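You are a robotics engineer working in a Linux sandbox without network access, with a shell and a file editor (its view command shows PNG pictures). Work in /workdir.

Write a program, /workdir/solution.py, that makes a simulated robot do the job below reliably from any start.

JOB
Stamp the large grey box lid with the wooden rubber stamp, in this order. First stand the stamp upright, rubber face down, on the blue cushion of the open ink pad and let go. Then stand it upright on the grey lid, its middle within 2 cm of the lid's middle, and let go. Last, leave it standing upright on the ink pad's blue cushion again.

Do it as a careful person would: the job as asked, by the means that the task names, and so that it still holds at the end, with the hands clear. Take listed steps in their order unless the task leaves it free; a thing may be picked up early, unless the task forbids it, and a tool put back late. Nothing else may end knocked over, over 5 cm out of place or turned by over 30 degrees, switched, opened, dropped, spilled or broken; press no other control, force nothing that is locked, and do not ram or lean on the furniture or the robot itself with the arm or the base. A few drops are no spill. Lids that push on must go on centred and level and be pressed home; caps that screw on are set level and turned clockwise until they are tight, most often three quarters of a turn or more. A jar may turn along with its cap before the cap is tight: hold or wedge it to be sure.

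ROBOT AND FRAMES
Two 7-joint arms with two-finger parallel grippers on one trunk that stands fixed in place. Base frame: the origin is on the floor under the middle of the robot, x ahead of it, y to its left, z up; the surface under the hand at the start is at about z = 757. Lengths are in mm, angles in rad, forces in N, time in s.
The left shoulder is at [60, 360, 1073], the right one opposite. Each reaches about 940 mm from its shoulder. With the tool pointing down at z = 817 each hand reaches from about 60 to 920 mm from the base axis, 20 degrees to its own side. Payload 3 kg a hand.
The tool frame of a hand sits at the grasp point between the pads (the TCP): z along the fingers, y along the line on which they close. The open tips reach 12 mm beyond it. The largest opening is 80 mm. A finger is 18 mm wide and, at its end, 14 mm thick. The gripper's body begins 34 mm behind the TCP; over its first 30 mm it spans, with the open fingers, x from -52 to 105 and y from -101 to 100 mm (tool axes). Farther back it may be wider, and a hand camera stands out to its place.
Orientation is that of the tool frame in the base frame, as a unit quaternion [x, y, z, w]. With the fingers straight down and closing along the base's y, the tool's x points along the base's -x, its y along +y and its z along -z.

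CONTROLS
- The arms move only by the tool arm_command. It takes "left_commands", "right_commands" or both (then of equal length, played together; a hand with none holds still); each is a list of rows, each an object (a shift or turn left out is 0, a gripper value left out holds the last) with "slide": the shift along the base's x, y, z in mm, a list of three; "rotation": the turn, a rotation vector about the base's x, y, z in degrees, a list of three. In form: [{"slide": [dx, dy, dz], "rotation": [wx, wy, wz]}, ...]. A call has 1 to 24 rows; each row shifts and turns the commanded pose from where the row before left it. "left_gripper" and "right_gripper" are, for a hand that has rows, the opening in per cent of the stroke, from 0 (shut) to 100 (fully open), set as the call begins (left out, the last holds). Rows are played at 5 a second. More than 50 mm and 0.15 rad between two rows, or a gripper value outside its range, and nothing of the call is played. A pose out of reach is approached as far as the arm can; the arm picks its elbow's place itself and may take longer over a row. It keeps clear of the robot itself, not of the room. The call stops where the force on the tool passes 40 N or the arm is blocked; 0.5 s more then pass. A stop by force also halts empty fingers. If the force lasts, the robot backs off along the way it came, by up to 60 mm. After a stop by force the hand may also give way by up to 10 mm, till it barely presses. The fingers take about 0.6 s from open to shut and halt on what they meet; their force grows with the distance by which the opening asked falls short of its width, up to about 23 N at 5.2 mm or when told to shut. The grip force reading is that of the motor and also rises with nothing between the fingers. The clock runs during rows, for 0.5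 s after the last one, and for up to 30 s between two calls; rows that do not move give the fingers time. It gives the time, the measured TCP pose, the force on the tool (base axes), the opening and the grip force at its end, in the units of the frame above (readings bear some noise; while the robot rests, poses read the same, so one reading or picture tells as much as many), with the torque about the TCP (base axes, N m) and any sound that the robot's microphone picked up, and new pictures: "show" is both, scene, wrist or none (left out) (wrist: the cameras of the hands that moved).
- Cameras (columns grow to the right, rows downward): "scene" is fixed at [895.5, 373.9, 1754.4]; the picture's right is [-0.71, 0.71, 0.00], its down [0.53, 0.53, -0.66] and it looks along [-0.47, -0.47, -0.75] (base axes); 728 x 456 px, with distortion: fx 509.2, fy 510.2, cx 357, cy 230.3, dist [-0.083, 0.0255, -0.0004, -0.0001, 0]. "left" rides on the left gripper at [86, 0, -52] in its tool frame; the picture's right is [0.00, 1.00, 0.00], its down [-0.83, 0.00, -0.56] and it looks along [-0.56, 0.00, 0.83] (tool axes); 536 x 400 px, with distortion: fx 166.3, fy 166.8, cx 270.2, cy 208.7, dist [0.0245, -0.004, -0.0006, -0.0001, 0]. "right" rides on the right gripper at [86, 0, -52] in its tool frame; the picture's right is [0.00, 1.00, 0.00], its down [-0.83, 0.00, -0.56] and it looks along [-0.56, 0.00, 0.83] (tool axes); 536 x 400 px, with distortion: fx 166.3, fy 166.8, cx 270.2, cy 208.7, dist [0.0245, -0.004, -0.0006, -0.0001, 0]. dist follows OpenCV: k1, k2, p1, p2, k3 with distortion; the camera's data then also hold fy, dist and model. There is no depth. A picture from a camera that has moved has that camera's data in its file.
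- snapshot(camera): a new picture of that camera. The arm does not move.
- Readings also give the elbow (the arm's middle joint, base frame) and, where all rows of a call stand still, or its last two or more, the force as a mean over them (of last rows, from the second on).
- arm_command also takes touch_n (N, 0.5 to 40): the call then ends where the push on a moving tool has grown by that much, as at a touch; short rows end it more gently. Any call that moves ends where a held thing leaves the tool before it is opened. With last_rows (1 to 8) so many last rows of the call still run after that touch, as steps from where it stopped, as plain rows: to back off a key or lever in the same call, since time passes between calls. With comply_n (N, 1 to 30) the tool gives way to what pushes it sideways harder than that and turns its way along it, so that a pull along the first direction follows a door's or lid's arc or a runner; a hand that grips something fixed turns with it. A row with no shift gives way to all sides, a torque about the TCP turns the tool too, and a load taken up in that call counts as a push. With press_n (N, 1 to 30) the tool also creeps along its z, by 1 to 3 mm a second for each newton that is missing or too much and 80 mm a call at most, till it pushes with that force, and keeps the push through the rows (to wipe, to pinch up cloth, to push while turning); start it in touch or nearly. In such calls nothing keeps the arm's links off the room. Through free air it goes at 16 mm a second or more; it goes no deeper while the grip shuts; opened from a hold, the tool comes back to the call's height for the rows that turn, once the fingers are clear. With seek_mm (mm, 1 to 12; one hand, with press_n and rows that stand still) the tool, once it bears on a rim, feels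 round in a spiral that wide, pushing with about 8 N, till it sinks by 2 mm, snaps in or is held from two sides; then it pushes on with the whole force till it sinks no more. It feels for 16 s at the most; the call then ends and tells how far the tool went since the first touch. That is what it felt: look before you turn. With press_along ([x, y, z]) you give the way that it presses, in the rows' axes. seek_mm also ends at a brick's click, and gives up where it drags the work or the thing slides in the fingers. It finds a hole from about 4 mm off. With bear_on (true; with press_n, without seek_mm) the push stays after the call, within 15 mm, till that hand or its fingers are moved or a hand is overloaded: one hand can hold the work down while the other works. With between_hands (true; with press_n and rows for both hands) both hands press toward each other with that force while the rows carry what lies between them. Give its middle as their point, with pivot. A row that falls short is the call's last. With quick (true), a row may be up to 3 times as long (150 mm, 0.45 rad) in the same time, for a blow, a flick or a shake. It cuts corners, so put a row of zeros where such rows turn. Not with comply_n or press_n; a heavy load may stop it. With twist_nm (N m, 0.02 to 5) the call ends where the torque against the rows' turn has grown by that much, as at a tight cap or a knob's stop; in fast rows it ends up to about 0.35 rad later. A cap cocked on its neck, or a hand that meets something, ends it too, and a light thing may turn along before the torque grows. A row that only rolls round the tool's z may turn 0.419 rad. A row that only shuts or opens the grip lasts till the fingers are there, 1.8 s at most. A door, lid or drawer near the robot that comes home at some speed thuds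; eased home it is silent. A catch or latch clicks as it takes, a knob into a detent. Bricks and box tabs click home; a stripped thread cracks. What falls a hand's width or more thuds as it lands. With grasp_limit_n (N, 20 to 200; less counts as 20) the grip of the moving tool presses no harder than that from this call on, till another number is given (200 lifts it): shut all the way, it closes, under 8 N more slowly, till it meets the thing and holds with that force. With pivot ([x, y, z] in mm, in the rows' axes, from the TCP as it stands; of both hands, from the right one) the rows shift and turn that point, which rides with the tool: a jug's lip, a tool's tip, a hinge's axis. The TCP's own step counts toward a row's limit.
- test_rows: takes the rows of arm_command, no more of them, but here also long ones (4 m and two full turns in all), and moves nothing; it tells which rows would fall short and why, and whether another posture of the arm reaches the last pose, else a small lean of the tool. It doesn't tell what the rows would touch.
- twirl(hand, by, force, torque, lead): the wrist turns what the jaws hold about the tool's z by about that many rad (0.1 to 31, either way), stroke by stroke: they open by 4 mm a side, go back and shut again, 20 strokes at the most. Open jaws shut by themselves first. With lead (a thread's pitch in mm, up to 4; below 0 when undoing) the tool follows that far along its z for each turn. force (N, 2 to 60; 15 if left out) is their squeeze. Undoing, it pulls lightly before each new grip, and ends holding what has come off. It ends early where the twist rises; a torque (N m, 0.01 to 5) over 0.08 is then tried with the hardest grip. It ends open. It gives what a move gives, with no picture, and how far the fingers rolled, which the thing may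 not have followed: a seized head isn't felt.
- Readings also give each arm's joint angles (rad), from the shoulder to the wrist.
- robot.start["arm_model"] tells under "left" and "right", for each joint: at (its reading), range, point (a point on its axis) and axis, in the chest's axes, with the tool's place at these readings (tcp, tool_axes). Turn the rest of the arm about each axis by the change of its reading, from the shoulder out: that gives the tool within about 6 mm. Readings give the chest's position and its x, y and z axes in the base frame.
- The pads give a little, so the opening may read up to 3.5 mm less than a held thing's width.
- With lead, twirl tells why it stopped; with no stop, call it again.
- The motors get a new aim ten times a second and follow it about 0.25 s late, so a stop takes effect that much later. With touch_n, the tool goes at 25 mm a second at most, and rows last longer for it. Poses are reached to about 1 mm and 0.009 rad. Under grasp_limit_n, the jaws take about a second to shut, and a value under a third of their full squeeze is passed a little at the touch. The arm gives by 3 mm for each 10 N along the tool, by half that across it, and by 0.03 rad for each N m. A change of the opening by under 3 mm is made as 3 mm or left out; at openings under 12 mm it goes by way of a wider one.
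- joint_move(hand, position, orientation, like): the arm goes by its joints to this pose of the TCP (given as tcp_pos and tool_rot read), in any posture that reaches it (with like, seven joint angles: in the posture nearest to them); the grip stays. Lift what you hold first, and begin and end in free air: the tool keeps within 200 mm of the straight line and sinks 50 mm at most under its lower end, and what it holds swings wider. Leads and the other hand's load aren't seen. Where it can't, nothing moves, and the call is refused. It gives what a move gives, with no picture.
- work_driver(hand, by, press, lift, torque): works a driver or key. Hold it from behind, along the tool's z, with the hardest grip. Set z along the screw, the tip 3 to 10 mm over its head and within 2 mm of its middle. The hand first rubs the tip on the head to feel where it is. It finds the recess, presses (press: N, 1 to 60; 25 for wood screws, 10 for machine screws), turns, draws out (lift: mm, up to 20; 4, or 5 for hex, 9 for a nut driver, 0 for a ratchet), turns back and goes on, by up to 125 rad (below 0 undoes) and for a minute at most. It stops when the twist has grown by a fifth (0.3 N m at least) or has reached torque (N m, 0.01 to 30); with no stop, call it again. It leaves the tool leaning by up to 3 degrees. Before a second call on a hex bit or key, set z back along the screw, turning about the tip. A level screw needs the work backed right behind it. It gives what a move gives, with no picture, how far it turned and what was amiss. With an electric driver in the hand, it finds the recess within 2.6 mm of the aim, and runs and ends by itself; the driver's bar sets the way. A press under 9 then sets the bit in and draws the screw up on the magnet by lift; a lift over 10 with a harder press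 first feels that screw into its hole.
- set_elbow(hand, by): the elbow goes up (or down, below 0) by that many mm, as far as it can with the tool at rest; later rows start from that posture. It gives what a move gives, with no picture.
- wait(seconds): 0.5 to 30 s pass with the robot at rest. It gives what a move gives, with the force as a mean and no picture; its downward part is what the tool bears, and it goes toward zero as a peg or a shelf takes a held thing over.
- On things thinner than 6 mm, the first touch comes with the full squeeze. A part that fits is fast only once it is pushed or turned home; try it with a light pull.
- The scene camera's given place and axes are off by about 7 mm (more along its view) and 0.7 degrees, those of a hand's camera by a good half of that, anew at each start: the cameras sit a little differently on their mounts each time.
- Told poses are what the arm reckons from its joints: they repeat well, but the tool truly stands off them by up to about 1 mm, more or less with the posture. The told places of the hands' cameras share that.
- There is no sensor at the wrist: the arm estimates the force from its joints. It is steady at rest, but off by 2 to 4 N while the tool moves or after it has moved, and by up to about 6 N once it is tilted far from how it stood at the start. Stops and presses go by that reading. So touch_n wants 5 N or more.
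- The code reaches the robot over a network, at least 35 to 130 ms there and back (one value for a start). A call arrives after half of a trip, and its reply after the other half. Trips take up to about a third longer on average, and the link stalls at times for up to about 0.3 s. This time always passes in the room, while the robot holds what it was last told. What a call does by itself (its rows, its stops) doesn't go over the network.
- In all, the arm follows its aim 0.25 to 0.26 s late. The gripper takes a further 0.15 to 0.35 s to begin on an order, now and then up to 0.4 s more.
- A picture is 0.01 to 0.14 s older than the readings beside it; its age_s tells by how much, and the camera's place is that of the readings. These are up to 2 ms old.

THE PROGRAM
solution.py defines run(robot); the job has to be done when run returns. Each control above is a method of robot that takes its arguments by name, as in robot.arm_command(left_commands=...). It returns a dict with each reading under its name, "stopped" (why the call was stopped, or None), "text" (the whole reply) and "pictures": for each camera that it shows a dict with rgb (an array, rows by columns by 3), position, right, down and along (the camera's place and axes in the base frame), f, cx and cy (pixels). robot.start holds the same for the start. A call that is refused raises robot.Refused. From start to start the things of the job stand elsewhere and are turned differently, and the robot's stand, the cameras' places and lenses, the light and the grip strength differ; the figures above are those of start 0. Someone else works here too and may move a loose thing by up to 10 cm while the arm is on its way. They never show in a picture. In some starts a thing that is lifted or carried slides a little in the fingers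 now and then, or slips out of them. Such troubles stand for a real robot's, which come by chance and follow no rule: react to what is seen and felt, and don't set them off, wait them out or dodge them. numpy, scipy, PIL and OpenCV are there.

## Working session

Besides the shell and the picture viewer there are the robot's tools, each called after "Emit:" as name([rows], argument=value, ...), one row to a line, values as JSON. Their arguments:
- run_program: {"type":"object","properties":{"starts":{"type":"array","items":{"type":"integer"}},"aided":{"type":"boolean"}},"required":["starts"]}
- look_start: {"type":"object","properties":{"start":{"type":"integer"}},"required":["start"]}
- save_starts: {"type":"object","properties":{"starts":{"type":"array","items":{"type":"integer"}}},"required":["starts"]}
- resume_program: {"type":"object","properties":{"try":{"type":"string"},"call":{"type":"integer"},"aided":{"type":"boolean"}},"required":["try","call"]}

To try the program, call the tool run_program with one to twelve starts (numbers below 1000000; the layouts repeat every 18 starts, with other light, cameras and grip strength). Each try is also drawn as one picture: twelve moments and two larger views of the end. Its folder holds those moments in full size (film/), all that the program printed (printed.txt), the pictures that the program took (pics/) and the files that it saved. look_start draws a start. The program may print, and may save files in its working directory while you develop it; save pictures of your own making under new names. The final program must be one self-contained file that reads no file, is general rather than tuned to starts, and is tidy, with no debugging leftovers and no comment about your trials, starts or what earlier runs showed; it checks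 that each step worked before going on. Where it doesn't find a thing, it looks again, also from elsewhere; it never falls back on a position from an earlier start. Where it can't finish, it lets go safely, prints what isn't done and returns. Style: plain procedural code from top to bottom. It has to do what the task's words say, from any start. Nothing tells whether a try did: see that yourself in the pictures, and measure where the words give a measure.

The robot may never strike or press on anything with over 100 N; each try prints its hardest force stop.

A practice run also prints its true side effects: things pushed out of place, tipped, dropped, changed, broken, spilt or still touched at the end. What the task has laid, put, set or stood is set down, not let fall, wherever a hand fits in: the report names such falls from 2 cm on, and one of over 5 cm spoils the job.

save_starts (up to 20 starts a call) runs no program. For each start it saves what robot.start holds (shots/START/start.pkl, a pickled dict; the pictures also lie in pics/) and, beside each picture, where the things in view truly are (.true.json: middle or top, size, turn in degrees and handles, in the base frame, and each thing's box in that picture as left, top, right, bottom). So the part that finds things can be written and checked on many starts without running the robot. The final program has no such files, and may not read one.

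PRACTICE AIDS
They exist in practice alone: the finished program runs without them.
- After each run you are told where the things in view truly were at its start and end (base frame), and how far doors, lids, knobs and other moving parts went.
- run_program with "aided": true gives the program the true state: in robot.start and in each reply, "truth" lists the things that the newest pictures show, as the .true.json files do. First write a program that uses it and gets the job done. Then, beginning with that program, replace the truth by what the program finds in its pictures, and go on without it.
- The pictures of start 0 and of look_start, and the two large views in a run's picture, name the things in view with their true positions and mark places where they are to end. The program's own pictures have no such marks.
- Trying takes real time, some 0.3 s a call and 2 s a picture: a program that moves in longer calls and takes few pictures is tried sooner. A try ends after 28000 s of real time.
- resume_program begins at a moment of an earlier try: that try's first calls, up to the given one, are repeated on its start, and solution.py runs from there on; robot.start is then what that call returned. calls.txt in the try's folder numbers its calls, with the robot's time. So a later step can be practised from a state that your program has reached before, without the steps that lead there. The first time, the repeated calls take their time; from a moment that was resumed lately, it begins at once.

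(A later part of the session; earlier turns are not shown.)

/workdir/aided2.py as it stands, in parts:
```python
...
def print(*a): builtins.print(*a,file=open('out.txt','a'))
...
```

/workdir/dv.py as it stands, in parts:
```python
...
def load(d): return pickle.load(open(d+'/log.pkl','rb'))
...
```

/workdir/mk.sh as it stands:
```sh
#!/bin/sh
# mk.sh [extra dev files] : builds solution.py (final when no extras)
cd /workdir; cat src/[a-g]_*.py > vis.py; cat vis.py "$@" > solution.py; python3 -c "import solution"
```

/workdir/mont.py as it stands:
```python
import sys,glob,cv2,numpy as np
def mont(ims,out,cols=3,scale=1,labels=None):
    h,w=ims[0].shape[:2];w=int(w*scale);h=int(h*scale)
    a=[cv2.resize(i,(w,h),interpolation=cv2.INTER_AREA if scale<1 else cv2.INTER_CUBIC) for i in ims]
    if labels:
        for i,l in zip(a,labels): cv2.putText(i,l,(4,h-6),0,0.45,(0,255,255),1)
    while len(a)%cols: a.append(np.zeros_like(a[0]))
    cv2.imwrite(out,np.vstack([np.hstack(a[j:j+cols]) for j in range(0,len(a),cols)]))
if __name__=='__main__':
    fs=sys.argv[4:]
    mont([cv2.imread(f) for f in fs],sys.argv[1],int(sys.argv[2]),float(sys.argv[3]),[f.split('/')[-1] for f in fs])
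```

```bash
cd /workdir && cat src/f_plan.py src/g_main.py; cat dev_tail.py; cat dv.py
```

```text
# ---------------------------------------------------------------- planning

def hand_outline(opening):
    return np.vstack(fingers(opening) + [HAND_BODY, HAND_BOX, HAND_CAMERA, HAND_WRIST])


def swept(stances, outline):
    """The points of an outline in the tool frame, at each of the stances."""
    positions, rotations = tool_at(stances)
    return positions[:, None] + outline @ rotations.inv().as_matrix()


def headroom(job, stances, outline, margin):
    """For each stance and each point of an outline, its height over what lies below."""
    points = swept(stances, outline)
    return points[..., 2] - ground(job, points.reshape(-1, 3), margin).reshape(len(stances), -1)


def hand_room(job, stances, opening):
    """How much lower the hand could go at each stance; only the fingertips may come very close."""
    outline = hand_outline(opening)
    return (headroom(job, stances, outline, 4) - np.where(outline[:, 2] > 0, 1.5, 6)).min(1)


def effort(job, hand, stances):
    """How awkward each stance is for an arm; infinite where it is plainly out of reach."""
    positions, rotations = tool_at(stances)
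    pointing = rotations.apply(UP)
    flange = positions - WRIST_BACK * pointing - SHOULDER[hand]
    across = flange - pointing * (flange * pointing).sum(1, keepdims=True)
    wrist = flange - WRIST_OFFSET * across / np.linalg.norm(across, axis=1, keepdims=True)
    stretch = np.linalg.norm(wrist, axis=1)
    roll = stances[:, 3] - easy_heading(hand, positions)
    lean, side_lean = stances[:, 4], stances[:, 5]
    x, y, _ = swept(stances, hand_outline(FULL_OPENING)).T
    crowding = np.maximum(x - CLUTTER_X, CLUTTER_Y - y).max(0).clip(0)
    cost = (0.5 * np.abs(lean) + 0.2 * (-lean).clip(0) + np.abs(side_lean) + (roll - 45 * SIDE[hand]) ** 2 / 1200
            + 0.4 * (stretch - 670).clip(0) + 0.5 * crowding)
    in_reach = (stretch < ARM_LENGTH) & (np.abs(roll) < 158) & (SHOULDER[hand][2] + wrist[:, 2] > job["cloth"] + 85)
    return np.where(in_reach & (np.abs(lean) < 72), cost, np.inf)


def grasps_of(job, hand, stamp):
    """The ways for a hand to take the stamp by its handle: rows of stance, opening and cost."""
    axis = stamp[1].apply(UP)
    facing = bearing(axis) if tilt_of(stamp) > 10 else yaw_of(stamp)
    angles = box(facing + np.arange(0, 360, 15), LEANS, (0,))
    rotations = tool_at(np.c_[0 * angles, angles])[1]
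    skew, slant = np.abs(rotations.inv().apply(axis)[:, 1]), -rotations.apply(UP) @ axis
    grasps = []
    for below, short, opening, cost in GRIPS:
        stances = stance_for(hand, (stamp[0] - below * axis - short * rotations.apply(UP), rotations))
        lift = (-hand_room(job, stances, opening)).clip(0)
        stances[:, 2] += lift
        costs = cost + effort(job, hand, stances) + 2 * lift + 50 * skew
        steepest = 0.35 if below > 20 else 1.1
        usable = np.isfinite(costs) & (lift < 7) & (skew < (0.2 if below else 0.6)) & (-0.4 < slant) & (slant < steepest)
        grasps.append(np.c_[stances, np.full(len(costs), opening), costs][usable])
    return np.vstack(grasps)


def goals_on(job, hand, target):
    """Poses for the stamp on the pad or the lid, each with a cost.

    At the end of an arm's reach it may be set a little short, and tipped. Crosswise on the pad
    is a last resort, from which it has to be set straight afterwards.
    """
    middle, rotation = job[target]
    inward = turn(bearing(SHOULDER[hand] - middle)).apply([1, 0, 0])
    goals = []
    for yaw, (short, tip) in product(range(0, 360, 10), ((0, 0), (5, 0), (9, 0), (0, 7), (9, 7))):
        tipped = Rotation.from_rotvec(tip * np.cross(UP, inward), degrees=True) * turn(yaw) * rotation
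        askew = abs(wrap(2 * yaw)) / 2 * (target == "pad")
        goals.append(((middle + short * inward - tipped.apply(FOOT), tipped),
                      2 * short + 4 * tip + (2 * askew if askew <= 10 else 150 + askew / 10)))
    return goals


def resting_places(job):
    """Poses in which the stamp can wait for a better grip, on bare cloth; an inked one lies on its side."""
    spots = box(range(520, 721, 20), range(-380, 381, 20), (job["cloth"],))
    spots = spots[ground(job, spots, 65) == job["cloth"]]
    reach = np.max([np.linalg.norm(spots - SHOULDER[hand], axis=1) for hand in HANDS], 0)
    ways = [job["stamp"][1] if tilt_of(job["stamp"]) > 80 else Rotation.from_euler("x", 90, degrees=True)]
    if not job["inked"]:
        ways.insert(0, Rotation.identity())
    return [resting(job, spot, turn(yaw) * way)
            for spot in spots[reach.argsort()[:40:20]] for way in ways for yaw in range(0, 360, 45)]


def pairings(job, hand, stamp, grasps, goals):
    """Grasps with the stances that bring the stamp to a goal, best first: rows of grasp, place, opening, cost."""
    rows = [np.zeros((0, 14))]
    for goal, cost in goals if len(grasps) else []:
        places = stance_for(hand, carried(tool_at(grasps[:, :6]), stamp, goal))
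        costs = cost + grasps[:, 7] + effort(job, hand, places) + 0.03 * np.abs(places[:, 3] - grasps[:, 3])
        usable = np.isfinite(costs) & (hand_room(job, places, RELEASE_OPENING) > -2)
        rows.append(np.c_[grasps[:, :6], places, grasps[:, 6], costs][usable])
    rows = np.vstack(rows)
    return rows[rows[:, -1].argsort()]


def carry_route(job, start, end):
    """Stances from over start to over end that keep the stamp and the hand just clear of what lies below."""
    route = np.vstack([start, steps(start, end, 22)])
    load = local(tool_at(start), placed(job["stamp"], STAMP))
    route[:, 2] += CARRY_GAP - headroom(job, route, np.vstack([load, hand_outline(30)]), 26).min(1)
    return route


def can_reach(job, hand, grasp, place):
    """Ask the robot whether the arm can follow the whole way, from where it is now."""
    stances = [stance_now(job, hand)]
    if not holds(job, hand):
        hover = backed_off(grasp, 100)
        stances += [*np.linspace(stances[0], raised_to(hover, TRAVEL_Z), 7)[1:], hover, grasp]
    route = carry_route(job, grasp, place)
    stances += [*route[np.linspace(0, len(route) - 1, 10).astype(int)], place, backed_off(place, 70)]
    return "every row is in reach" in job["robot"].test_rows(**{hand + "_commands": rows_along(stances)})["text"]


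def best_plan(job, grasps, goals):
    """The best pairing that an arm can really follow, with that hand called to work; None if there is none."""
    choices = {hand: pairings(job, hand, job["stamp"], grasps[hand], goals[hand]) for hand in grasps}
    able = [hand for hand in choices if len(choices[hand])]
    for hand in sorted(able, key=lambda hand: choices[hand][0, -1] + 5 * (hand != job["hand"])):
        call_hand(job, hand)
        rows = choices[hand]
        for _ in range(40):
            grasp, place, opening = rows[0, :6], rows[0, 6:12], rows[0, 12]
            if can_reach(job, hand, grasp, place):
                return {"hand": hand, "grasp": grasp, "place": place, "opening": opening}
            alike = (np.abs(rows[:, :12] - rows[0, :12]) < 2 * [20, 20, 20, 12, 3, 12]).all(1)
            rows[alike, -1] += 25
            rows = rows[1:][rows[1:, -1].argsort()]
            if not len(rows):
                break
    return None


def plan_to_rest(job, target, grasps):
    """Plan to bring the stamp to a resting place from which a hand can take it on to the target."""
    for rest in resting_places(job):
        goals = {hand: [(rest, 0)] for hand in HANDS}
        if not any(len(pairings(job, hand, job["stamp"], grasps[hand], goals[hand])) for hand in grasps):
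            continue
        if any(len(pairings(job, hand, rest, grasps_of(job, hand, rest), goals_on(job, hand, target))) for hand in HANDS):
            plan = best_plan(job, grasps, goals)
            if plan:
                return plan
    return None


def make_plan(job, target, grasps):
    goals = {hand: goals_on(job, hand, target) for hand in HANDS}
    return best_plan(job, grasps, goals) or plan_to_rest(job, target, grasps)


# ---------------------------------------------------------------- the job

def pick_up(job, plan):
    """Close in on the stamp, checking on the way that it stays put, and grip it. Returns whether it is held."""
    hand, expected = plan["hand"], job["stamp"]
    set_opening(job, hand, plan["opening"])
    hover = backed_off(plan["grasp"], 90)
    views = []
    for stance in (raised_to(hover, TRAVEL_Z), hover):
        if not move(job, hand, [stance]):
            return False
        views.append(look(job, hand))
    job["stamp"] = refit_stamp(job, expected, views)
    if agreement("stamp", job["stamp"], views[1:]) < 0.6 or apart(job["stamp"], expected, STAMP) > 12:
        return False
    grasp = shifted(plan["grasp"], job["stamp"][0] - expected[0])
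    grasp[2] -= min(0, hand_room(job, grasp[None], plan["opening"])[0])
    for distance, options in ((45, {"step": 20}), (0, {"step": 5, "touch_n": 9})):
        if not move(job, hand, [backed_off(grasp, distance)], **options):
            return False
        views = [look(job, hand)]
        job["close_up"] = fit("stamp", job["stamp"], views, LOOSELY)
        if agreement("stamp", job["close_up"], views) < 0.6 or apart(job["close_up"], job["stamp"], STAMP) > 15:
            return False
    set_opening(job, hand, 0)
    if not holds(job, hand):
        set_opening(job, hand, plan["opening"])
    return holds(job, hand)


def move_loaded(job, hand, waypoints, **options):
    """Move the hand that holds the stamp, keeping count of where the stamp gets to."""
    tool = tool_of(job["readings"], hand)
    arrived = move(job, hand, waypoints, **options)
    for name in ("stamp", "close_up"):
        job[name] = carried(job[name], tool, tool_of(job["readings"], hand))
    return arrived


def set_down(job, hand):
    """Lower the held stamp and let go once it is felt to bear. Returns whether the hand is then empty."""
    points = placed(job["stamp"], STAMP)
    height = stance_now(job, hand)[2] - (points[:, 2] - ground(job, points)).min()
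    for _ in range(3):
        now = stance_now(job, hand)
        move_loaded(job, hand, [shifted(now, (height - 11 - now[2]) * UP)], step=2.5, touch_n=6)
        if stance_now(job, hand)[2] < height + 4 or not holds(job, hand):
            break
    if holds(job, hand) and job["readings"]["stopped"]:
        set_opening(job, hand, RELEASE_OPENING)
    return not holds(job, hand)


def has_slid(job, view):
    """Compare the held stamp with how it looked when it was gripped, and note its new pose if it has slid."""
    before = job["close_up"]
    now = fit("stamp", before, [view], LOOSELY)
    fits_better = agreement("stamp", now, [view]) > max(0.7, agreement("stamp", before, [view]) + 0.1)
    if fits_better and apart(now, before, RUBBER) > 4:
        job.update(stamp=carried(job["stamp"], before, now), close_up=now)
    return job["close_up"] is not before


def carry(job, plan, target):
    """Carry the stamp low and in stages, checking the grip and the target after each, and set it down."""
    hand = plan["hand"]
    for stage in range(16):
        route = carry_route(job, stance_now(job, hand), plan["place"])
        leg = route[:7] if stage else route[:1]
        on_course, last_leg = move_loaded(job, hand, leg), len(leg) == len(route)
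        if not holds(job, hand):
            return
        aimed_at = job[target]
        views = [look(job, hand), look(job, OTHER[hand])]
        in_sight = {name: follow_flat(job, name, views) for name in ("pad", "lid")}
        if last_leg and not in_sight[target]:
            follow_flat(job, target, [views[0], look_closer(job, OTHER[hand], job["stamp"][0])])
        present_grasp = {hand: np.r_[stance_now(job, hand), 0, 0][None]}
        if has_slid(job, views[0]) or job[target] is not aimed_at or not on_course:
            plan = make_plan(job, target, present_grasp)
        elif last_leg:
            if set_down(job, hand):
                return
            plan = plan_to_rest(job, target, present_grasp)
        if plan is None:
            break
    let_go(job, hand)


def let_go(job, hand):
    """Put the stamp down right where it is, on whatever it meets."""
    for _ in range(3):
        if not holds(job, hand) or set_down(job, hand):
            return
    set_opening(job, hand, RELEASE_OPENING)


def stands_on(job, target):
    """Whether the stamp stands upright with its whole face on the cushion, or on the middle of the lid."""
    corners = local(job[target], placed(job["stamp"], RUBBER))
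    if tilt_of(job["stamp"]) > 5 or abs(corners[:, 2].min()) > 6:
        return False
    if target == "pad":
        return outside(corners, CUSHION_HALF).max() < -2
    return np.linalg.norm(corners.mean(0)[:2]) < LID_TOLERANCE


def stand_on(job, target):
    """Stand the stamp on the pad or the lid and let go. Returns whether it is then seen to stand there."""
    for _ in range(TRIES):
        plan = make_plan(job, target, {hand: grasps_of(job, hand, job["stamp"]) for hand in HANDS})
        if plan and pick_up(job, plan):
            carry(job, plan, target)
        if not (take_stock(job, plan["hand"]) if plan else survey(job)):
            return False
        if stands_on(job, target):
            return True
    return False


def run(robot):
    job = {"robot": robot, "readings": robot.start, "hand": None, "inked": False,
           "calibrated": False, "cloth": CLOTH_Z,
           "mounts": {hand: np.zeros(6) for hand in HANDS}, "casts": {hand: np.zeros(2) for hand in HANDS}}
    to_do = [("pad", "ink the stamp on the pad"), ("lid", "stamp the middle of the lid"),
             ("pad", "leave the stamp standing on the pad")]
    try:
        for hand in HANDS:
            move(job, hand, [raised_to(stance_now(job, hand), 1080)])
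        if survey(job):
            while to_do and stand_on(job, to_do[0][0]):
                job["inked"] = True
                to_do.pop(0)
    except robot.Refused as refusal:
        print("The robot refused a move:", refusal)
    if job["hand"]:
        let_go(job, job["hand"])
        move(job, job["hand"], [raised_to(stance_now(job, job["hand"]), TRAVEL_Z), READY[job["hand"]]])
    if to_do:
        print("Not done:", "; ".join(words for _, words in to_do))


# ================= development only
import pickle, time
_LOG=[];_T={}
np.set_printoptions(suppress=True,precision=1,linewidth=200)
def _p(*a):
    with open('out.txt','a') as f: print(*a,file=f)
def _s(p): return 'None' if p is None else '%s y%.0f t%.0f'%(p[0].round(1),yaw_of(p),tilt_of(p))
def _note(r):
    for t in r.get('truth',[]):
        k={'rubber stamp':'stamp','box lid':'lid'}.get(t['name'],'pad' if 'top' in t else None)
        if k: _T[k]=t
def _tr(k='stamp'):
    t=_T.get(k)
    return '' if not t else 'TRUE %s y%.0f t%s'%(t['handles'][0] if k=='stamp' else t.get('top',t.get('centre')),t['yaw'],t.get('tilt'))
def _wrap(name,after):
    f=globals()[name]
    def g(job,*a,**k):
        t0=time.process_time();before=dict(job);r=f(job,*a,**k);_note(job['readings']) if name in('move','set_opening') else 0
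        m=after(job,before,r,a,k)
        if m: _p('%6.1f'%job['readings']['clock'],name,m,'(%.1fs)'%(time.process_time()-t0))
        return r
    globals()[name]=g
def _shot(j,b,r,a,k):
    import sys
    _LOG.append(dict(hand=r['hand'],picture=r['picture'],readings={k:v for k,v in r['readings'].items() if k not in('pictures','truth')},T=dict(_T),
        tag=sys._getframe(3).f_code.co_name if sys._getframe(2).f_code.co_name=='look' else 'survey',job={k:v for k,v in j.items() if k not in('robot','readings')}))
_wrap('shoot',_shot)
_wrap('move',lambda j,b,r,a,k:(j['readings']['stopped'] or not r) and '%s at %s wanted %s F%s %s'%(a[0],stance_now(j,a[0]),np.array(a[1][-1]),j['readings'][a[0]+'_wrist_force'],(j['readings']['stopped'] or 'SHORT').split(':')[-1][:32]))
_wrap('survey',lambda j,b,r,a,k:'%s cal %s pad %s %s lid %s %s stamp %s %s'%(r,j['calibrated'],_s(j.get('pad')),_tr('pad'),_s(j.get('lid')),_tr('lid'),_s(j.get('stamp')),_tr()))
_wrap('follow_flat',lambda j,b,r,a,k:('MOVED %s %s -> %s %s'%(a[0],_s(b[a[0]]),_s(j[a[0]]),_tr(a[0])) if j[a[0]] is not b[a[0]] else ''))
_wrap('can_reach',lambda j,b,r,a,k:not r and 'no %s %s %s'%a)
_wrap('make_plan',lambda j,b,r,a,k:'%s %s from %s %s'%(a[0],r and '%s %s -> %s o%d'%tuple(r.values())[:4],_s(j['stamp']),_tr()))
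_wrap('pick_up',lambda j,b,r,a,k:'%s w%.1f f%.0f %s %s'%(r,j['readings'][j['hand']+'_grip_width'],j['readings'][j['hand']+'_gripper_force'],_s(j['stamp']),_tr()))
_wrap('let_go',lambda j,b,r,a,k:holds(b,a[0]) and '!!!')
_wrap('look_closer',lambda j,b,r,a,k:'!!')
_wrap('plan_to_rest',lambda j,b,r,a,k:'!! %s'%(r is not None))
_wrap('has_slid',lambda j,b,r,a,k:r and 'SLID %s -> %s %s w%.1f'%(_s(b['stamp']),_s(j['stamp']),_tr(),j['readings'][j['hand']+'_grip_width']))
_wrap('stands_on',lambda j,b,r,a,k:'%s %s %s %s'%(a[0],r,_s(j['stamp']),_tr()))
_run=run
class _R:
    def __init__(s,r): s.r=r
    def __getattr__(s,n): return getattr(s.r,n)
    def snapshot(s,**k):
        r=s.r.snapshot(**k);_note(r);return r
def run(robot):
    _note(robot.start)
    try: _run(_R(robot))
    finally: pickle.dump(_LOG,open('log.pkl','wb'))
import os;os.environ['OMP_NUM_THREADS']='1'
from vis import *
import vis,pickle,glob,time,sys
from multiprocessing import Pool
from mont import mont
cv2.setNumThreads(1);np.set_printoptions(suppress=True,precision=2,linewidth=170)
def load(d): return pickle.load(open(d+'/log.pkl','rb'))
def tpose(T,name='stamp'):
    t=T[name]
    return (np.array(t['handles'][0]) if name=='stamp' else np.array(t['top']) if name=='pad' else np.r_[t['centre'][:2],779]),turn(t['yaw'])
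def overlay(name,pose,s,v,size=260):
    p=patch_of(name,pose,v)
    if p is None: return [np.zeros((size,size,3),np.uint8)]*2
    lo=p['low'];hi=np.round(lo+p['size']/p['zoom']).astype(int)
    rgb=s['picture']['rgb'][lo[1]:hi[1],lo[0]:hi[0],::-1]
    m=(np.dstack([p['clear']*.4,p['seen'],draw(name,pose,p)])*255).astype(np.uint8)
    return [cv2.resize(x,(size,size),interpolation=cv2.INTER_CUBIC) for x in(rgb,m)]
```

```bash
cd /workdir && ./mk.sh dev_tail.py && ls runs
```

```text
002_start17
003_start35
004_start0
004_start1
004_start10
004_start11
004_start2
004_start3
004_start4
004_start5
004_start6
004_start7
004_start8
004_start9
005_start12
005_start13
005_start14
005_start15
005_start16
005_start17
005_start18
005_start19
005_start20
005_start21
005_start22
005_start23
006_start13
006_start14
006_start16
006_start19
006_start20
006_start22
006_start4
007_start0
008_start0
008_start1
008_start17
009_start100
009_start101
```

Emit:
run_program(starts=[4,8,13,14,16,19,20,21,22,17], aided=true)

```text
start 4: the program ran to its end; ended at 332 s after 270 calls; force stops 0; side effects: none; picture: runs/010_start4/film.png
truly, at the start (base frame, mm): rubber stamp middle [655.0, -151.0, 799.0], turned -90.0 degrees; ink pad top [465.0, -414.0, 774.0], turned -160.0 degrees; box lid middle [603.0, 199.0, 772.0], turned -110.0 degrees; ink pad middle [477.0, -448.0, 768.0], turned -160.0 degrees; lollipop gift pack middle [692.0, -760.0, 980.0], turned 10.0 degrees; lollipop gift pack middle [692.0, -765.0, 940.0], turned 178.0 degrees; lollipop gift pack middle [692.0, -774.0, 900.0], turned 5.0 degrees; lollipop gift pack middle [422.0, -808.0, 900.0], turned -5.0 degrees; lollipop gift pack middle [422.0, -805.0, 860.0], turned -180.0 degrees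; lollipop gift pack middle [692.0, -777.0, 860.0], turned -170.0 degrees; lollipop gift pack middle [422.0, -801.0, 820.0], turned -10.0 degrees; lollipop gift pack middle [684.0, -778.0, 820.0], turned 170.0 degrees
truly, at the end (base frame, mm): rubber stamp middle [463.0, -414.0, 813.0], turned -159.0 degrees; ink pad top [465.0, -414.0, 774.0], turned -160.0 degrees; box lid middle [603.0, 199.0, 772.0], turned -110.0 degrees; ink pad middle [477.0, -448.0, 768.0], turned -160.0 degrees

start 8: the program ran to its end; ended at 131 s after 120 calls; force stops 0; side effects: none; picture: runs/010_start8/film.png
truly, at the start (base frame, mm): rubber stamp middle [646.0, -298.0, 799.0], turned -90.0 degrees; ink pad top [424.0, -396.0, 774.0], turned -37.0 degrees; box lid middle [667.0, 74.0, 772.0], turned -99.0 degrees; ink pad middle [446.0, -367.0, 768.0], turned -37.0 degrees; lollipop gift pack middle [692.0, -710.0, 980.0], turned 10.0 degrees; lollipop gift pack middle [692.0, -715.0, 940.0], turned 178.0 degrees; lollipop gift pack middle [422.0, -758.0, 900.0], turned -5.0 degrees; lollipop gift pack middle [692.0, -724.0, 900.0], turned 5.0 degrees; lollipop gift pack middle [422.0, -755.0, 860.0], turned -180.0 degrees; wrapper scrap middle [950.0, 34.0, 760.0], its own corners [[943.0, 44.0, 760.0], [945.0, 22.0, 760.0], [956.0, 23.0, 760.0], [955.0, 45.0, 760.0]], 100% lying open; lollipop gift pack middle [422.0, -751.0, 820.0], turned -10.0 degrees; lollipop gift pack middle [692.0, -727.0, 860.0], turned -170.0 degrees; lollipop gift pack middle [684.0, -728.0, 820.0], turned 170.0 degrees; lollipop gift pack middle [422.0, -750.0, 780.0], turned 180.0 degrees; lollipop middle [963.0, -136.0, 776.0], turned 97.0 degrees; lollipop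 gift pack middle [678.0, -739.0, 780.0], turned 180.0 degrees
truly, at the end (base frame, mm): rubber stamp middle [426.0, -394.0, 813.0], turned -37.0 degrees; ink pad top [424.0, -396.0, 774.0], turned -37.0 degrees; box lid middle [667.0, 74.0, 772.0], turned -99.0 degrees; ink pad middle [446.0, -367.0, 768.0], turned -37.0 degrees

start 13: the program ran to its end; ended at 189 s after 117 calls; force stops 0; side effects: stamp tipped; picture: runs/010_start13/film.png
truly, at the start (base frame, mm): rubber stamp middle [551.0, -223.0, 799.0], turned -90.0 degrees; ink pad top [661.0, -174.0, 774.0], turned -49.0 degrees; box lid middle [621.0, 180.0, 772.0], turned -171.0 degrees; ink pad middle [688.0, -150.0, 768.0], turned -49.0 degrees; wrapper scrap middle [950.0, -16.0, 760.0], its own corners [[943.0, -6.0, 760.0], [945.0, -28.0, 760.0], [956.0, -27.0, 760.0], [955.0, -5.0, 760.0]], 100% lying open
truly, at the end (base frame, mm): rubber stamp middle [420.0, -380.0, 782.0], turned 92.0 degrees; ink pad top [661.0, -174.0, 774.0], turned -49.0 degrees; box lid middle [621.0, 180.0, 772.0], turned -171.0 degrees; ink pad middle [688.0, -150.0, 768.0], turned -49.0 degrees; lollipop gift pack middle [692.0, -774.0, 900.0], turned 5.0 degrees; lollipop gift pack middle [422.0, -808.0, 900.0], turned -5.0 degrees
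Not done: stamp the middle of the lid; leave the stamp standing on the pad

start 14: the program ran to its end; ended at 116 s after 116 calls; force stops 0; side effects: none; picture: runs/010_start14/film.png
truly, at the start (base frame, mm): rubber stamp middle [638.0, -161.0, 799.0], turned -90.0 degrees; ink pad top [585.0, -365.0, 774.0], turned 73.0 degrees; box lid middle [670.0, 94.0, 772.0], turned 166.0 degrees; ink pad middle [550.0, -354.0, 768.0], turned 73.0 degrees
truly, at the end (base frame, mm): rubber stamp middle [585.0, -364.0, 813.0], turned -106.0 degrees; ink pad top [585.0, -365.0, 774.0], turned 73.0 degrees; box lid middle [670.0, 94.0, 772.0], turned 166.0 degrees; ink pad middle [550.0, -354.0, 768.0], turned 73.0 degrees

start 16: the program ran to its end; ended at 132 s after 128 calls; force stops 0; side effects: none; picture: runs/010_start16/film.png
truly, at the start (base frame, mm): rubber stamp middle [811.0, -123.0, 799.0], turned -90.0 degrees; ink pad top [447.0, -327.0, 774.0], turned -109.0 degrees; box lid middle [613.0, 181.0, 772.0], turned 47.0 degrees; ink pad middle [481.0, -339.0, 768.0], turned -109.0 degrees
truly, at the end (base frame, mm): rubber stamp middle [448.0, -327.0, 813.0], turned -110.0 degrees; ink pad top [447.0, -327.0, 774.0], turned -109.0 degrees; box lid middle [613.0, 181.0, 772.0], turned 47.0 degrees; ink pad middle [481.0, -339.0, 768.0], turned -109.0 degrees; empty spare bag middle [477.0, 883.0, 757.0]

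start 19: the program ran to its end; ended at 129 s after 118 calls; force stops 0; side effects: none; picture: runs/010_start19/film.png
truly, at the start (base frame, mm): rubber stamp middle [866.0, -79.0, 799.0], turned -90.0 degrees; ink pad top [479.0, -187.0, 774.0], turned 165.0 degrees; box lid middle [574.0, 63.0, 772.0], turned 169.0 degrees; ink pad middle [469.0, -222.0, 768.0], turned 165.0 degrees
truly, at the end (base frame, mm): rubber stamp middle [478.0, -185.0, 813.0], turned -16.0 degrees; ink pad top [479.0, -187.0, 774.0], turned 165.0 degrees; box lid middle [574.0, 63.0, 772.0], turned 169.0 degrees; ink pad middle [469.0, -222.0, 768.0], turned 165.0 degrees

start 20: the program ran to its end; ended at 132 s after 116 calls; force stops 0; side effects: none; picture: runs/010_start20/film.png
truly, at the start (base frame, mm): rubber stamp middle [647.0, -312.0, 799.0], turned -90.0 degrees; ink pad top [556.0, -161.0, 774.0], turned -18.0 degrees; box lid middle [640.0, 173.0, 772.0], turned -5.0 degrees; ink pad middle [567.0, -126.0, 768.0], turned -18.0 degrees; lollipop gift pack middle [472.0, -758.0, 900.0], turned -5.0 degrees; lollipop gift pack middle [742.0, -710.0, 980.0], turned 10.0 degrees
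truly, at the end (base frame, mm): rubber stamp middle [556.0, -160.0, 813.0], turned -17.0 degrees; ink pad top [556.0, -161.0, 774.0], turned -18.0 degrees; box lid middle [640.0, 173.0, 772.0], turned -5.0 degrees; lollipop gift pack middle [472.0, -758.0, 900.0], turned -5.0 degrees; lollipop gift pack middle [472.0, -755.0, 860.0], turned -180.0 degrees; lollipop gift pack middle [472.0, -751.0, 820.0], turned -10.0 degrees; lollipop gift pack middle [472.0, -750.0, 780.0], turned 180.0 degrees; lollipop gift pack middle [742.0, -710.0, 980.0], turned 10.0 degrees; lollipop gift pack middle [742.0, -715.0, 940.0], turned 178.0 degrees; lollipop gift pack middle [742.0, -724.0, 900.0], turned 5.0 degrees; lollipop gift pack middle [742.0, -727.0, 860.0], turned -170.0 degrees; lollipop gift pack middle [734.0, -728.0, 820.0], turned 170.0 degrees

start 21: the program ran to its end; ended at 263 s after 214 calls; force stops 0; side effects: none; picture: runs/010_start21/film.png
truly, at the start (base frame, mm): rubber stamp middle [852.0, -233.0, 799.0], turned -90.0 degrees; ink pad top [749.0, -81.0, 774.0], turned -93.0 degrees; box lid middle [649.0, 256.0, 772.0], turned -121.0 degrees; ink pad middle [785.0, -83.0, 768.0], turned -93.0 degrees
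truly, at the end (base frame, mm): rubber stamp middle [747.0, -81.0, 813.0], turned 87.0 degrees; ink pad top [749.0, -82.0, 774.0], turned -93.0 degrees; box lid middle [649.0, 256.0, 772.0], turned -121.0 degrees; lollipop gift pack middle [522.0, -808.0, 900.0], turned -5.0 degrees; lollipop gift pack middle [522.0, -805.0, 860.0], turned -180.0 degrees; lollipop gift pack middle [522.0, -801.0, 820.0], turned -10.0 degrees; lollipop gift pack middle [522.0, -800.0, 780.0], turned 180.0 degrees; lollipop gift pack middle [792.0, -760.0, 980.0], turned 10.0 degrees; lollipop gift pack middle [792.0, -765.0, 940.0], turned 178.0 degrees

start 22: the program ran to its end; ended at 133 s after 126 calls; force stops 0; side effects: none; picture: runs/010_start22/film.png
truly, at the start (base frame, mm): rubber stamp middle [655.0, -151.0, 799.0], turned -90.0 degrees; ink pad top [464.0, -414.0, 774.0], turned -160.0 degrees; box lid middle [603.0, 199.0, 772.0], turned -110.0 degrees; ink pad middle [477.0, -448.0, 768.0], turned -160.0 degrees; lollipop gift pack middle [692.0, -760.0, 980.0], turned 10.0 degrees; lollipop gift pack middle [692.0, -765.0, 940.0], turned 178.0 degrees
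truly, at the end (base frame, mm): rubber stamp middle [465.0, -414.0, 813.0], turned -160.0 degrees; ink pad top [464.0, -414.0, 774.0], turned -160.0 degrees; box lid middle [603.0, 199.0, 772.0], turned -110.0 degrees; ink pad middle [477.0, -448.0, 768.0], turned -160.0 degrees

start 17: the program ran to its end; ended at 143 s after 122 calls; force stops 0; side effects: none; picture: runs/010_start17/film.png
truly, at the start (base frame, mm): rubber stamp middle [834.0, -92.0, 799.0], turned -90.0 degrees; ink pad top [797.0, -274.0, 774.0], turned -50.0 degrees; box lid middle [765.0, 224.0, 772.0], turned -73.0 degrees; ink pad middle [825.0, -251.0, 768.0], turned -50.0 degrees
truly, at the end (base frame, mm): rubber stamp middle [794.0, -274.0, 813.0], turned -49.0 degrees; ink pad top [797.0, -274.0, 774.0], turned -50.0 degrees; box lid middle [765.0, 224.0, 772.0], turned -73.0 degrees; ink pad middle [825.0, -251.0, 768.0], turned -50.0 degrees
```

```bash
cd /workdir && for s in 4 13 21; do echo == $s; cut -c1-230 runs/010_start$s/out.txt | grep -v can_reach; done
```

```text
== 4
  25.1 survey True cal True pad [ 463.7 -411.   774. ] y-160 t0 TRUE [465.0, -414.0, 774.0] y-160 tNone lid [604.5 201.  779. ] y69 t0 TRUE [603.0, 199.0, 772.0] y-110 t0 stamp [ 653.5 -150.1  821. ] y-89 t0 TRUE [655.0, -151.0, 8
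  43.5 make_plan pad right [ 653.5 -150.1  808.    46.    -0.     0. ] -> [ 463.7 -411.   822.   -25.1   -0.     0. ] o60 from [ 653.5 -150.1  821. ] y-89 t0 TRUE [655.0, -151.0, 821.0] y-90 t0 (3.5s)
  52.9 pick_up True w26.6 f41 [ 653.2 -148.9  821. ] y-90 t0 TRUE [655.0, -151.0, 821.0] y-90 t0 (0.3s)
 118.9 move right at [ 639.9 -220.6  966.9   -2.9   20.1   -0.1] wanted [ 630 -230  950   10   25    0] F[-0.7, -0.1, 1.4]  the held thing left the tool; t (0.0s)
 167.9 survey True cal True pad [ 462.1 -412.   774. ] y-160 t0 TRUE [465.0, -414.0, 774.0] y-160 tNone lid [603.8 199.2 779. ] y69 t0 TRUE [603.0, 199.0, 772.0] y-110 t0 stamp [ 668.3 -253.7  773.6] y-149 t95 TRUE [671.0, -255.0,
 167.9 stands_on pad False [ 668.3 -253.7  773.6] y-149 t95 TRUE [671.0, -255.0, 776.0] y-148 t89 (0.0s)
 181.4 make_plan pad right [ 661.5 -242.7  776.5  -58.4  -38.     0. ] -> [ 461.6 -410.2  821.8  -74.2   56.8    0. ] o60 from [ 668.3 -253.7  773.6] y-149 t95 TRUE [671.0, -255.0, 776.0] y-148 t89 (0.5s)
 193.4 pick_up True w29.5 f41 [ 669.7 -253.8  769.7] y-150 t100 TRUE [671.0, -255.0, 776.0] y-148 t89 (0.4s)
 211.1 look_closer !! (0.0s)
 213.8 move right at [ 461.9 -410.   821.5  -74.5   56.9   -0.1] wanted [ 462.4 -409.6  812.6  -74.4   56.9   -0.1] F[-3.2, -2.0, 1.0]  the force on the tool changed b (0.0s)
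 217.6 stands_on pad True [ 463.5 -417.   835. ] y-166 t0 TRUE [464.0, -414.0, 835.0] y-165 t0 (0.0s)
 217.6 make_plan lid right [ 463.5 -417.   822.    -1.3   -0.     0. ] -> [603.8 199.2 827.   24.5  -0.    0. ] o60 from [ 463.5 -417.   835. ] y-166 t0 TRUE [464.0, -414.0, 835.0] y-165 t0 (2.6s)
 233.1 pick_up True w27.7 f41 [ 463.7 -413.3  835. ] y-168 t0 TRUE [464.0, -414.0, 835.0] y-165 t0 (0.3s)
 243.8 move right at [574.7  70.6 843.8  19.3   0.1  -0.4] wanted [580.   93.6 839.4  19.9  -0.1   0.1] F[0.2, -0.4, 0.1] SHORT (0.0s)
 243.8 plan_to_rest !! False (0.0s)
 243.8 make_plan lid None from [574.6  71.4 856.5] y-147 t0 TRUE [575.0, 70.0, 855.0] y-144 t0 (0.2s)
 250.1 move right at [575.3  70.9 828.4  19.5  -0.1  -0.3] wanted [574.7  70.6 816.4  19.3   0.1  -0.4] F[0.3, -0.8, 1.8]  the force on the tool changed b (0.0s)
 251.3 let_go !!! (0.0s)
 253.5 move right at [576.1  69.5 929.   18.9   0.1  -0.4] wanted [575.2  71.3 990.   19.5  -0.1  -0.3] F[0.3, -1.4, -0.4] SHORT (0.0s)
 253.5 stands_on lid False [575.5  72.  840. ] y-145 t0 TRUE [576.0, 70.0, 840.0] y-144 t0 (0.0s)
 265.5 make_plan lid left [575.5  72.  827.  -24.7  -0.    0. ] -> [603.8 199.2 827.  -20.5  -0.    0. ] o60 from [575.5  72.  840. ] y-145 t0 TRUE [576.0, 70.0, 840.0] y-144 t0 (4.0s)
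 276.2 pick_up True w26.3 f41 [576.1  71.2 840. ] y-145 t0 TRUE [576.0, 70.0, 840.0] y-144 t0 (0.3s)
 283.3 move left at [604.3 198.8 826.3 -20.3  -0.    0.1] wanted [604.1 199.8 815.9 -20.3  -0.    0.1] F[1.9, -0.6, 0.4]  the force on the tool changed b (0.0s)
 286.9 stands_on lid True [604.6 199.6 840. ] y-140 t0 TRUE [604.0, 199.0, 840.0] y-139 t0 (0.0s)
 296.9 make_plan pad right [604.6 199.6 827.   25.4  -0.    0. ] -> [ 462.1 -412.   822.     4.9   -0.     0. ] o60 from [604.6 199.6 840. ] y-140 t0 TRUE [604.0, 199.0, 840.0] y-139 t0 (3.4s)
 308.1 pick_up True w27.7 f41 [603.4 199.8 840. ] y-140 t0 TRUE [604.0, 199.0, 840.0] y-139 t0 (0.2s)
 311.8 has_slid SLID [574.2  73.  856.6] y-144 t0 -> [574.   73.5 861.7] y-150 t1 TRUE [574.0, 72.0, 862.0] y-150 t1 w24.1 (0.1s)
 311.8 make_plan pad right [574.2  72.3 843.7  21.4  -0.2  -0.1] -> [ 462.3 -413.   817.    11.6    0.7    0.3] o0 from [574.   73.5 861.7] y-150 t1 TRUE [574.0, 72.0, 862.0] y-150 t1 (0.1s)
 324.7 move right at [ 462.4 -412.1  817.7   11.7    0.6    0.2] wanted [ 462.7 -412.7  806.    11.7    0.8    0.1] F[0.5, 0.0, 1.7]  the force on the tool changed b (0.0s)
 328.9 stands_on pad True [ 461.9 -412.8  835. ] y-160 t0 TRUE [463.0, -414.0, 835.0] y-159 t0 (0.0s)
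== 13
  22.6 survey True cal True pad [ 660.4 -174.5  773.9] y-49 t0 TRUE [661.0, -174.0, 774.0] y-49 tNone lid [622.  180.3 778.9] y9 t0 TRUE [621.0, 180.0, 772.0] y-171 t0 stamp [ 551.2 -222.7  820.9] y-90 t0 TRUE [551.0, -223.0, 821.
  41.9 make_plan pad right [ 551.2 -222.7  807.9   -0.2   -0.     0. ] -> [ 660.4 -174.5  821.9   41.2   -0.     0. ] o60 from [ 551.2 -222.7  820.9] y-90 t0 TRUE [551.0, -223.0, 821.0] y-90 t0 (3.9s)
  51.3 pick_up True w27.5 f23 [ 550.8 -222.8  820.9] y-90 t0 TRUE [551.0, -223.0, 821.0] y-90 t0 (0.3s)
  57.6 move right at [ 661.2 -174.4  821.8   40.7    0.    -0.3] wanted [ 660.9 -174.3  811.4   40.9   -0.1   -0.2] F[1.7, -1.2, -1.2]  the force on the tool changed b (0.0s)
  61.3 stands_on pad True [ 661.1 -174.5  834.9] y-49 t0 TRUE [660.0, -175.0, 835.0] y-49 t0 (0.0s)
  61.3 make_plan lid right [ 661.1 -174.5  821.9   26.    -0.     0. ] -> [622.  180.3 826.9  33.8  -0.    0. ] o60 from [ 661.1 -174.5  834.9] y-49 t0 TRUE [660.0, -175.0, 835.0] y-49 t0 (3.4s)
  74.1 pick_up True w26.7 f23 [ 661.1 -174.8  834.9] y-48 t0 TRUE [660.0, -175.0, 835.0] y-49 t0 (0.3s)
 188.6 move right at [ 509.4 -399.7 1059.9   70.6    5.3    0.3] wanted [ 510 -400 1060   70    5    0] F[2.3, -0.1, -1.6]  the held thing left the tool; t (0.0s)
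 188.6 survey False cal True pad [ 660.  -173.3  773.9] y-49 t0 TRUE [661.0, -174.0, 774.0] y-49 tNone lid [622.2 180.3 778.9] y9 t0 TRUE [621.0, 180.0, 772.0] y-171 t0 stamp None TRUE [419.0, -359.0, 776.0] y92 t108 (56.5s)
== 21
  20.7 survey True cal True pad [747.9 -82.  774.1] y-92 t0 TRUE [749.0, -81.0, 774.0] y-93 tNone lid [650.1 257.4 779.1] y58 t0 TRUE [649.0, 256.0, 772.0] y-121 t0 stamp [ 852.7 -234.7  821.1] y-90 t0 TRUE [852.0, -233.0, 821.0] 
  36.9 make_plan pad right [ 852.7 -234.7  808.1    0.2   10.     0. ] -> [747.9 -82.  822.1  -2.4  10.    0. ] o60 from [ 852.7 -234.7  821.1] y-90 t0 TRUE [852.0, -233.0, 821.0] y-90 t0 (1.3s)
  47.5 pick_up True w27.8 f40 [ 851.7 -233.8  821.1] y-91 t0 TRUE [852.0, -233.0, 821.0] y-90 t0 (0.3s)
  97.7 move right at [ 580.1 -315.3 1049.3   38.     3.1   -0.1] wanted [ 560 -250 1060    0    0    0] F[-1.1, 0.3, -0.9]  the held thing left the tool; t (0.0s)
 116.1 survey True cal True pad [748.1 -81.9 774.1] y-93 t0 TRUE [749.0, -81.0, 774.0] y-93 tNone lid [650.2 256.5 779.1] y58 t0 TRUE [649.0, 256.0, 772.0] y-121 t0 stamp [ 562.1 -407.2  778.4] y-25 t85 TRUE [561.0, -409.0, 776.0]
 116.1 stands_on pad False [ 562.1 -407.2  778.4] y-25 t85 TRUE [561.0, -409.0, 776.0] y-26 t89 (0.0s)
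 130.7 make_plan pad right [ 567.7 -395.5  777.2 -115.8  -28.     0. ] -> [748.1 -81.9 822.1  -8.1  56.9  -0. ] o60 from [ 562.1 -407.2  778.4] y-25 t85 TRUE [561.0, -409.0, 776.0] y-26 t89 (0.5s)
 141.8 pick_up False w60.0 f0 [ 561.9 -407.6  781.4] y-26 t86 TRUE [561.0, -409.0, 776.0] y-26 t89 (0.3s)
 144.6 stands_on pad False [ 562.  -407.5  782.8] y-25 t83 TRUE [561.0, -409.0, 776.0] y-26 t89 (0.0s)
 144.6 make_plan pad right [ 567.6 -395.8  781.3 -115.8  -28.     0. ] -> [748.1 -81.9 822.1  -6.6  55.4   0. ] o60 from [ 562.  -407.5  782.8] y-25 t83 TRUE [561.0, -409.0, 776.0] y-26 t89 (0.4s)
 154.9 pick_up True w27.2 f40 [ 562.1 -407.5  781.5] y-26 t87 TRUE [561.0, -409.0, 776.0] y-26 t89 (0.4s)
 169.0 move right at [747.8 -81.5 838.1  -6.8  55.1   0.2] wanted [748.1 -81.9 838.1  -6.6  55.4   0. ] F[-1.0, 0.5, -0.5]  the held thing left the tool; t (0.0s)
 171.5 stands_on pad False [783.  -98.5 835.1] y36 t0 TRUE [776.0, -98.0, 837.0] y36 t4 (0.0s)
 171.5 make_plan pad right [783.  -98.5 822.1  -9.4  -0.    0. ] -> [748.1 -81.9 822.1  42.2  -0.    0. ] o60 from [783.  -98.5 835.1] y36 t0 TRUE [776.0, -98.0, 837.0] y36 t4 (2.2s)
 184.5 pick_up True w25.8 f40 [779.2 -98.7 835.1] y38 t0 TRUE [776.0, -98.0, 837.0] y36 t4 (0.3s)
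 191.8 move right at [748.1 -80.9 821.7  42.3  -0.   -0.1] wanted [748.2 -80.7 811.1  42.5  -0.1  -0.1] F[-0.7, -0.2, -0.6]  the force on the tool changed b (0.0s)
 195.4 stands_on pad True [749.  -82.2 835.1] y85 t0 TRUE [748.0, -82.0, 835.0] y88 t0 (0.0s)
 205.7 make_plan lid left [749.  -82.2 822.1 -34.7  20.    0. ] -> [650.2 256.5 827.1 -31.6  20.    0. ] o60 from [749.  -82.2 835.1] y85 t0 TRUE [748.0, -82.0, 835.0] y88 t0 (2.6s)
 217.9 pick_up True w26.2 f39 [750.6 -83.5 835.1] y90 t0 TRUE [748.0, -82.0, 835.0] y88 t0 (0.3s)
 229.2 move left at [651.2 256.5 827.2 -32.1  20.1   0.3] wanted [650.1 256.3 815.8 -32.   20.1   0.2] F[-1.6, -0.3, -1.5]  the force on the tool changed b (0.0s)
 233.1 stands_on lid True [650.  256.7 840.1] y92 t0 TRUE [648.0, 258.0, 840.0] y92 t0 (0.0s)
 233.1 make_plan pad left [650.  256.7 827.1 -28.   20.    0. ] -> [748.1 -81.9 822.1 -32.8  20.    0. ] o60 from [650.  256.7 840.1] y92 t0 TRUE [648.0, 258.0, 840.0] y92 t0 (2.9s)
 244.7 pick_up True w26.8 f40 [649.8 257.2 840.1] y92 t0 TRUE [648.0, 258.0, 840.0] y92 t0 (0.3s)
 256.2 move left at [748.3 -82.7 821.5 -32.6  20.2  -0.2] wanted [747.9 -82.3 811.2 -32.6  20.1  -0.2] F[-1.5, -0.7, -0.4]  the force on the tool changed b (0.0s)
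 260.0 stands_on pad True [749.6 -82.9 835.1] y89 t0 TRUE [747.0, -81.0, 835.0] y87 t0 (0.0s)
```

```bash
cd /workdir && for s in 8 14 16 19 20 22 17; do echo == $s; cut -c1-200 runs/010_start$s/out.txt | grep -E "SLID|MOVED|stands_on|!!|False"; done
```

```text
== 8
  64.2 stands_on pad True [ 426.1 -391.4  835. ] y-35 t0 TRUE [427.0, -393.0, 835.0] y-37 t0 (0.0s)
  94.9 stands_on lid True [666.6  75.1 840. ] y-32 t0 TRUE [667.0, 74.0, 840.0] y-32 t0 (0.0s)
 128.7 stands_on pad True [ 425.3 -392.9  835. ] y-35 t0 TRUE [426.0, -394.0, 835.0] y-37 t0 (0.0s)
== 14
  58.3 stands_on pad True [ 584.1 -364.3  834.8] y-108 t0 TRUE [584.0, -365.0, 835.0] y-107 t0 (0.0s)
  84.9 stands_on lid True [670.2  93.3 839.8] y-102 t0 TRUE [670.0, 93.0, 840.0] y-102 t0 (0.0s)
 114.3 stands_on pad True [ 584.4 -364.1  834.8] y-108 t0 TRUE [585.0, -364.0, 835.0] y-106 t0 (0.0s)
== 16
  66.2 stands_on pad True [ 448.8 -325.3  835.3] y-112 t0 TRUE [449.0, -326.0, 835.0] y-111 t0 (0.0s)
  99.0 stands_on lid True [612.3 183.7 840.3] y-101 t0 TRUE [612.0, 183.0, 840.0] y-102 t0 (0.0s)
 130.0 stands_on pad True [ 448.1 -326.   835.3] y-111 t0 TRUE [448.0, -327.0, 835.0] y-110 t0 (0.0s)
== 19
  58.4 follow_flat MOVED pad [ 478. -187.  774.] y164 t0 -> [ 476.4 -190.1  774. ] y164 t0 TRUE [479.0, -187.0, 774.0] y165 tNone (0.4s)
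  67.2 stands_on pad True [ 474.7 -189.2  835. ] y-16 t0 TRUE [476.0, -188.0, 835.0] y-16 t0 (0.0s)
  96.8 stands_on lid True [573.7  60.9 840. ] y-11 t0 TRUE [575.0, 62.0, 840.0] y-11 t0 (0.0s)
 114.7 follow_flat MOVED pad [ 476.4 -190.1  774. ] y164 t0 -> [ 476.6 -186.2  774. ] y164 t0 TRUE [479.0, -187.0, 774.0] y165 tNone (0.4s)
 126.5 stands_on pad True [ 476.5 -185.4  835. ] y-15 t0 TRUE [478.0, -185.0, 835.0] y-16 t0 (0.0s)
== 20
  61.6 stands_on pad True [ 556.2 -158.8  834.9] y-17 t0 TRUE [557.0, -160.0, 835.0] y-19 t0 (0.0s)
  91.8 has_slid SLID [639.7 173.  853.4] y-19 t0 -> [637.6 175.2 842.7] y-23 t17 TRUE [637.0, 175.0, 842.0] y-21 t17 w30.4 (0.1s)
 100.9 stands_on lid True [641.4 172.  839.9] y-24 t0 TRUE [640.0, 172.0, 840.0] y-23 t0 (0.0s)
 129.3 stands_on pad True [ 557.3 -160.4  834.9] y-18 t0 TRUE [556.0, -160.0, 835.0] y-17 t0 (0.0s)
== 22
  64.1 stands_on pad True [ 464.1 -412.7  834.6] y-163 t0 TRUE [464.0, -413.0, 835.0] y-162 t0 (0.0s)
  96.3 stands_on lid True [604.  201.5 839.6] y-138 t0 TRUE [604.0, 201.0, 840.0] y-139 t0 (0.0s)
 113.4 has_slid SLID [574.8  74.  857. ] y-144 t0 -> [572.9  74.5 860.5] y-149 t1 TRUE [573.0, 74.0, 862.0] y-149 t1 w24.0 (0.1s)
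 116.3 follow_flat MOVED lid [605.1 200.9 778.6] y69 t0 -> [604.  195.6 778.6] y71 t0 TRUE [603.0, 199.0, 772.0] y-110 t0 (0.0s)
 130.2 stands_on pad True [ 465.  -413.3  834.6] y-160 t0 TRUE [465.0, -414.0, 835.0] y-160 t0 (0.0s)
== 17
  61.3 stands_on pad True [ 796.5 -272.2  835.4] y-52 t0 TRUE [796.0, -273.0, 835.0] y-51 t0 (0.0s)
  92.4 look_closer !! (0.0s)
  98.8 stands_on lid True [757.5 218.1 840.4] y-44 t0 TRUE [756.0, 217.0, 840.0] y-44 t0 (0.0s)
 131.2 look_closer !! (0.0s)
 139.7 stands_on pad True [ 795.9 -272.3  835.4] y-49 t0 TRUE [794.0, -274.0, 835.0] y-49 t0 (0.0s)
```

```bash
cd /workdir && cat > t1.py <<'E'
from dv import *
ims=[]
for s,t0 in ((4,52),(13,73),(21,47)):
    L=load('runs/010_start%d'%s);n=0
    for e in L:
        r=e['readings']
        if r['clock']>t0-3 and e['hand']=='right' and n<5:
            n+=1;print(s,e['tag'],r['clock'],r['right_tcp_pos'],r['right_grip_width'],r['right_gripper_force'],r['stopped'],e['T']['stamp'].get('handles'),e['T']['stamp'].get('tilt'))
            ims.append(cv2.resize(e['picture']['rgb'][...,::-1],None,fx=.7,fy=.7))
cv2.imwrite('pics/t1.png',np.vstack([np.hstack(ims[i:i+5]) for i in(0,5,10)]))
E
python3 t1.py; sed -n 30,50p runs/010_start4/calls.txt | cut -c1-220
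```

```text
4 pick_up 49.1 [653.0, -148.8, 852.9] 60.1 0.0 None [[655.0, -151.0, 821.0]] 0
4 pick_up 51.6 [653.1, -149.1, 807.4] 60.1 0.1 None [[655.0, -151.0, 821.0]] 0
4 take_stock 55.0 [653.2, -149.4, 889.1] 27.0 40.7 None [[654.0, -151.0, 902.0]] 0
4 take_stock 56.3 [652.7, -148.7, 990.2] 27.0 41.1 None [[653.0, -150.0, 1004.0]] 0
4 survey 69.1 [559.8, -249.9, 1060.5] 26.6 41.1 None [[560.0, -250.0, 1074.0]] 0
13 pick_up 72.0 [660.9, -174.5, 821.3] 60.0 0.0 None [[660.0, -175.0, 835.0]] 0
13 take_stock 76.1 [660.7, -175.3, 904.5] 27.2 23.4 None [[660.0, -175.0, 917.0]] 0
13 take_stock 77.2 [660.9, -174.3, 991.0] 27.2 23.4 None [[661.0, -174.0, 1004.0]] 0
13 survey 88.9 [559.7, -250.7, 1060.3] 27.2 22.7 None [[559.0, -251.0, 1073.0]] 0
13 survey 93.2 [599.7, -219.7, 1040.0] 27.1 23.0 None [[599.0, -219.0, 1052.0]] 5
21 pick_up 45.3 [851.9, -234.2, 808.9] 60.0 0.0 None [[852.0, -233.0, 821.0]] 0
21 take_stock 49.5 [839.5, -233.5, 889.0] 28.0 40.3 None [[840.0, -233.0, 901.0]] 0
21 take_stock 50.8 [839.3, -233.6, 991.1] 28.0 40.2 None [[839.0, -234.0, 1003.0]] 0
21 survey 64.4 [559.0, -250.6, 1059.6] 28.0 39.6 None [[561.0, -251.0, 1071.0]] 10
21 survey 68.6 [600.3, -219.0, 1040.2] 27.8 40.0 None [[602.0, -220.0, 1052.0]] 5
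30 49.2 s snapshot
31 51.6 s arm_command
32 51.7 s snapshot
33 52.9 s arm_command
34 53.7 s arm_command
35 55.0 s arm_command
36 55.1 s snapshot
37 56.3 s arm_command
38 56.4 s snapshot
39 56.5 s snapshot
40 64.7 s arm_command
41 67.5 s arm_command
42 68.2 s arm_command
43 68.3 s snapshot
44 69.1 s arm_command
45 69.2 s snapshot
46 71.4 s arm_command
47 71.5 s snapshot
48 73.5 s arm_command
49 73.5 s snapshot
50 76.3 s arm_command
```

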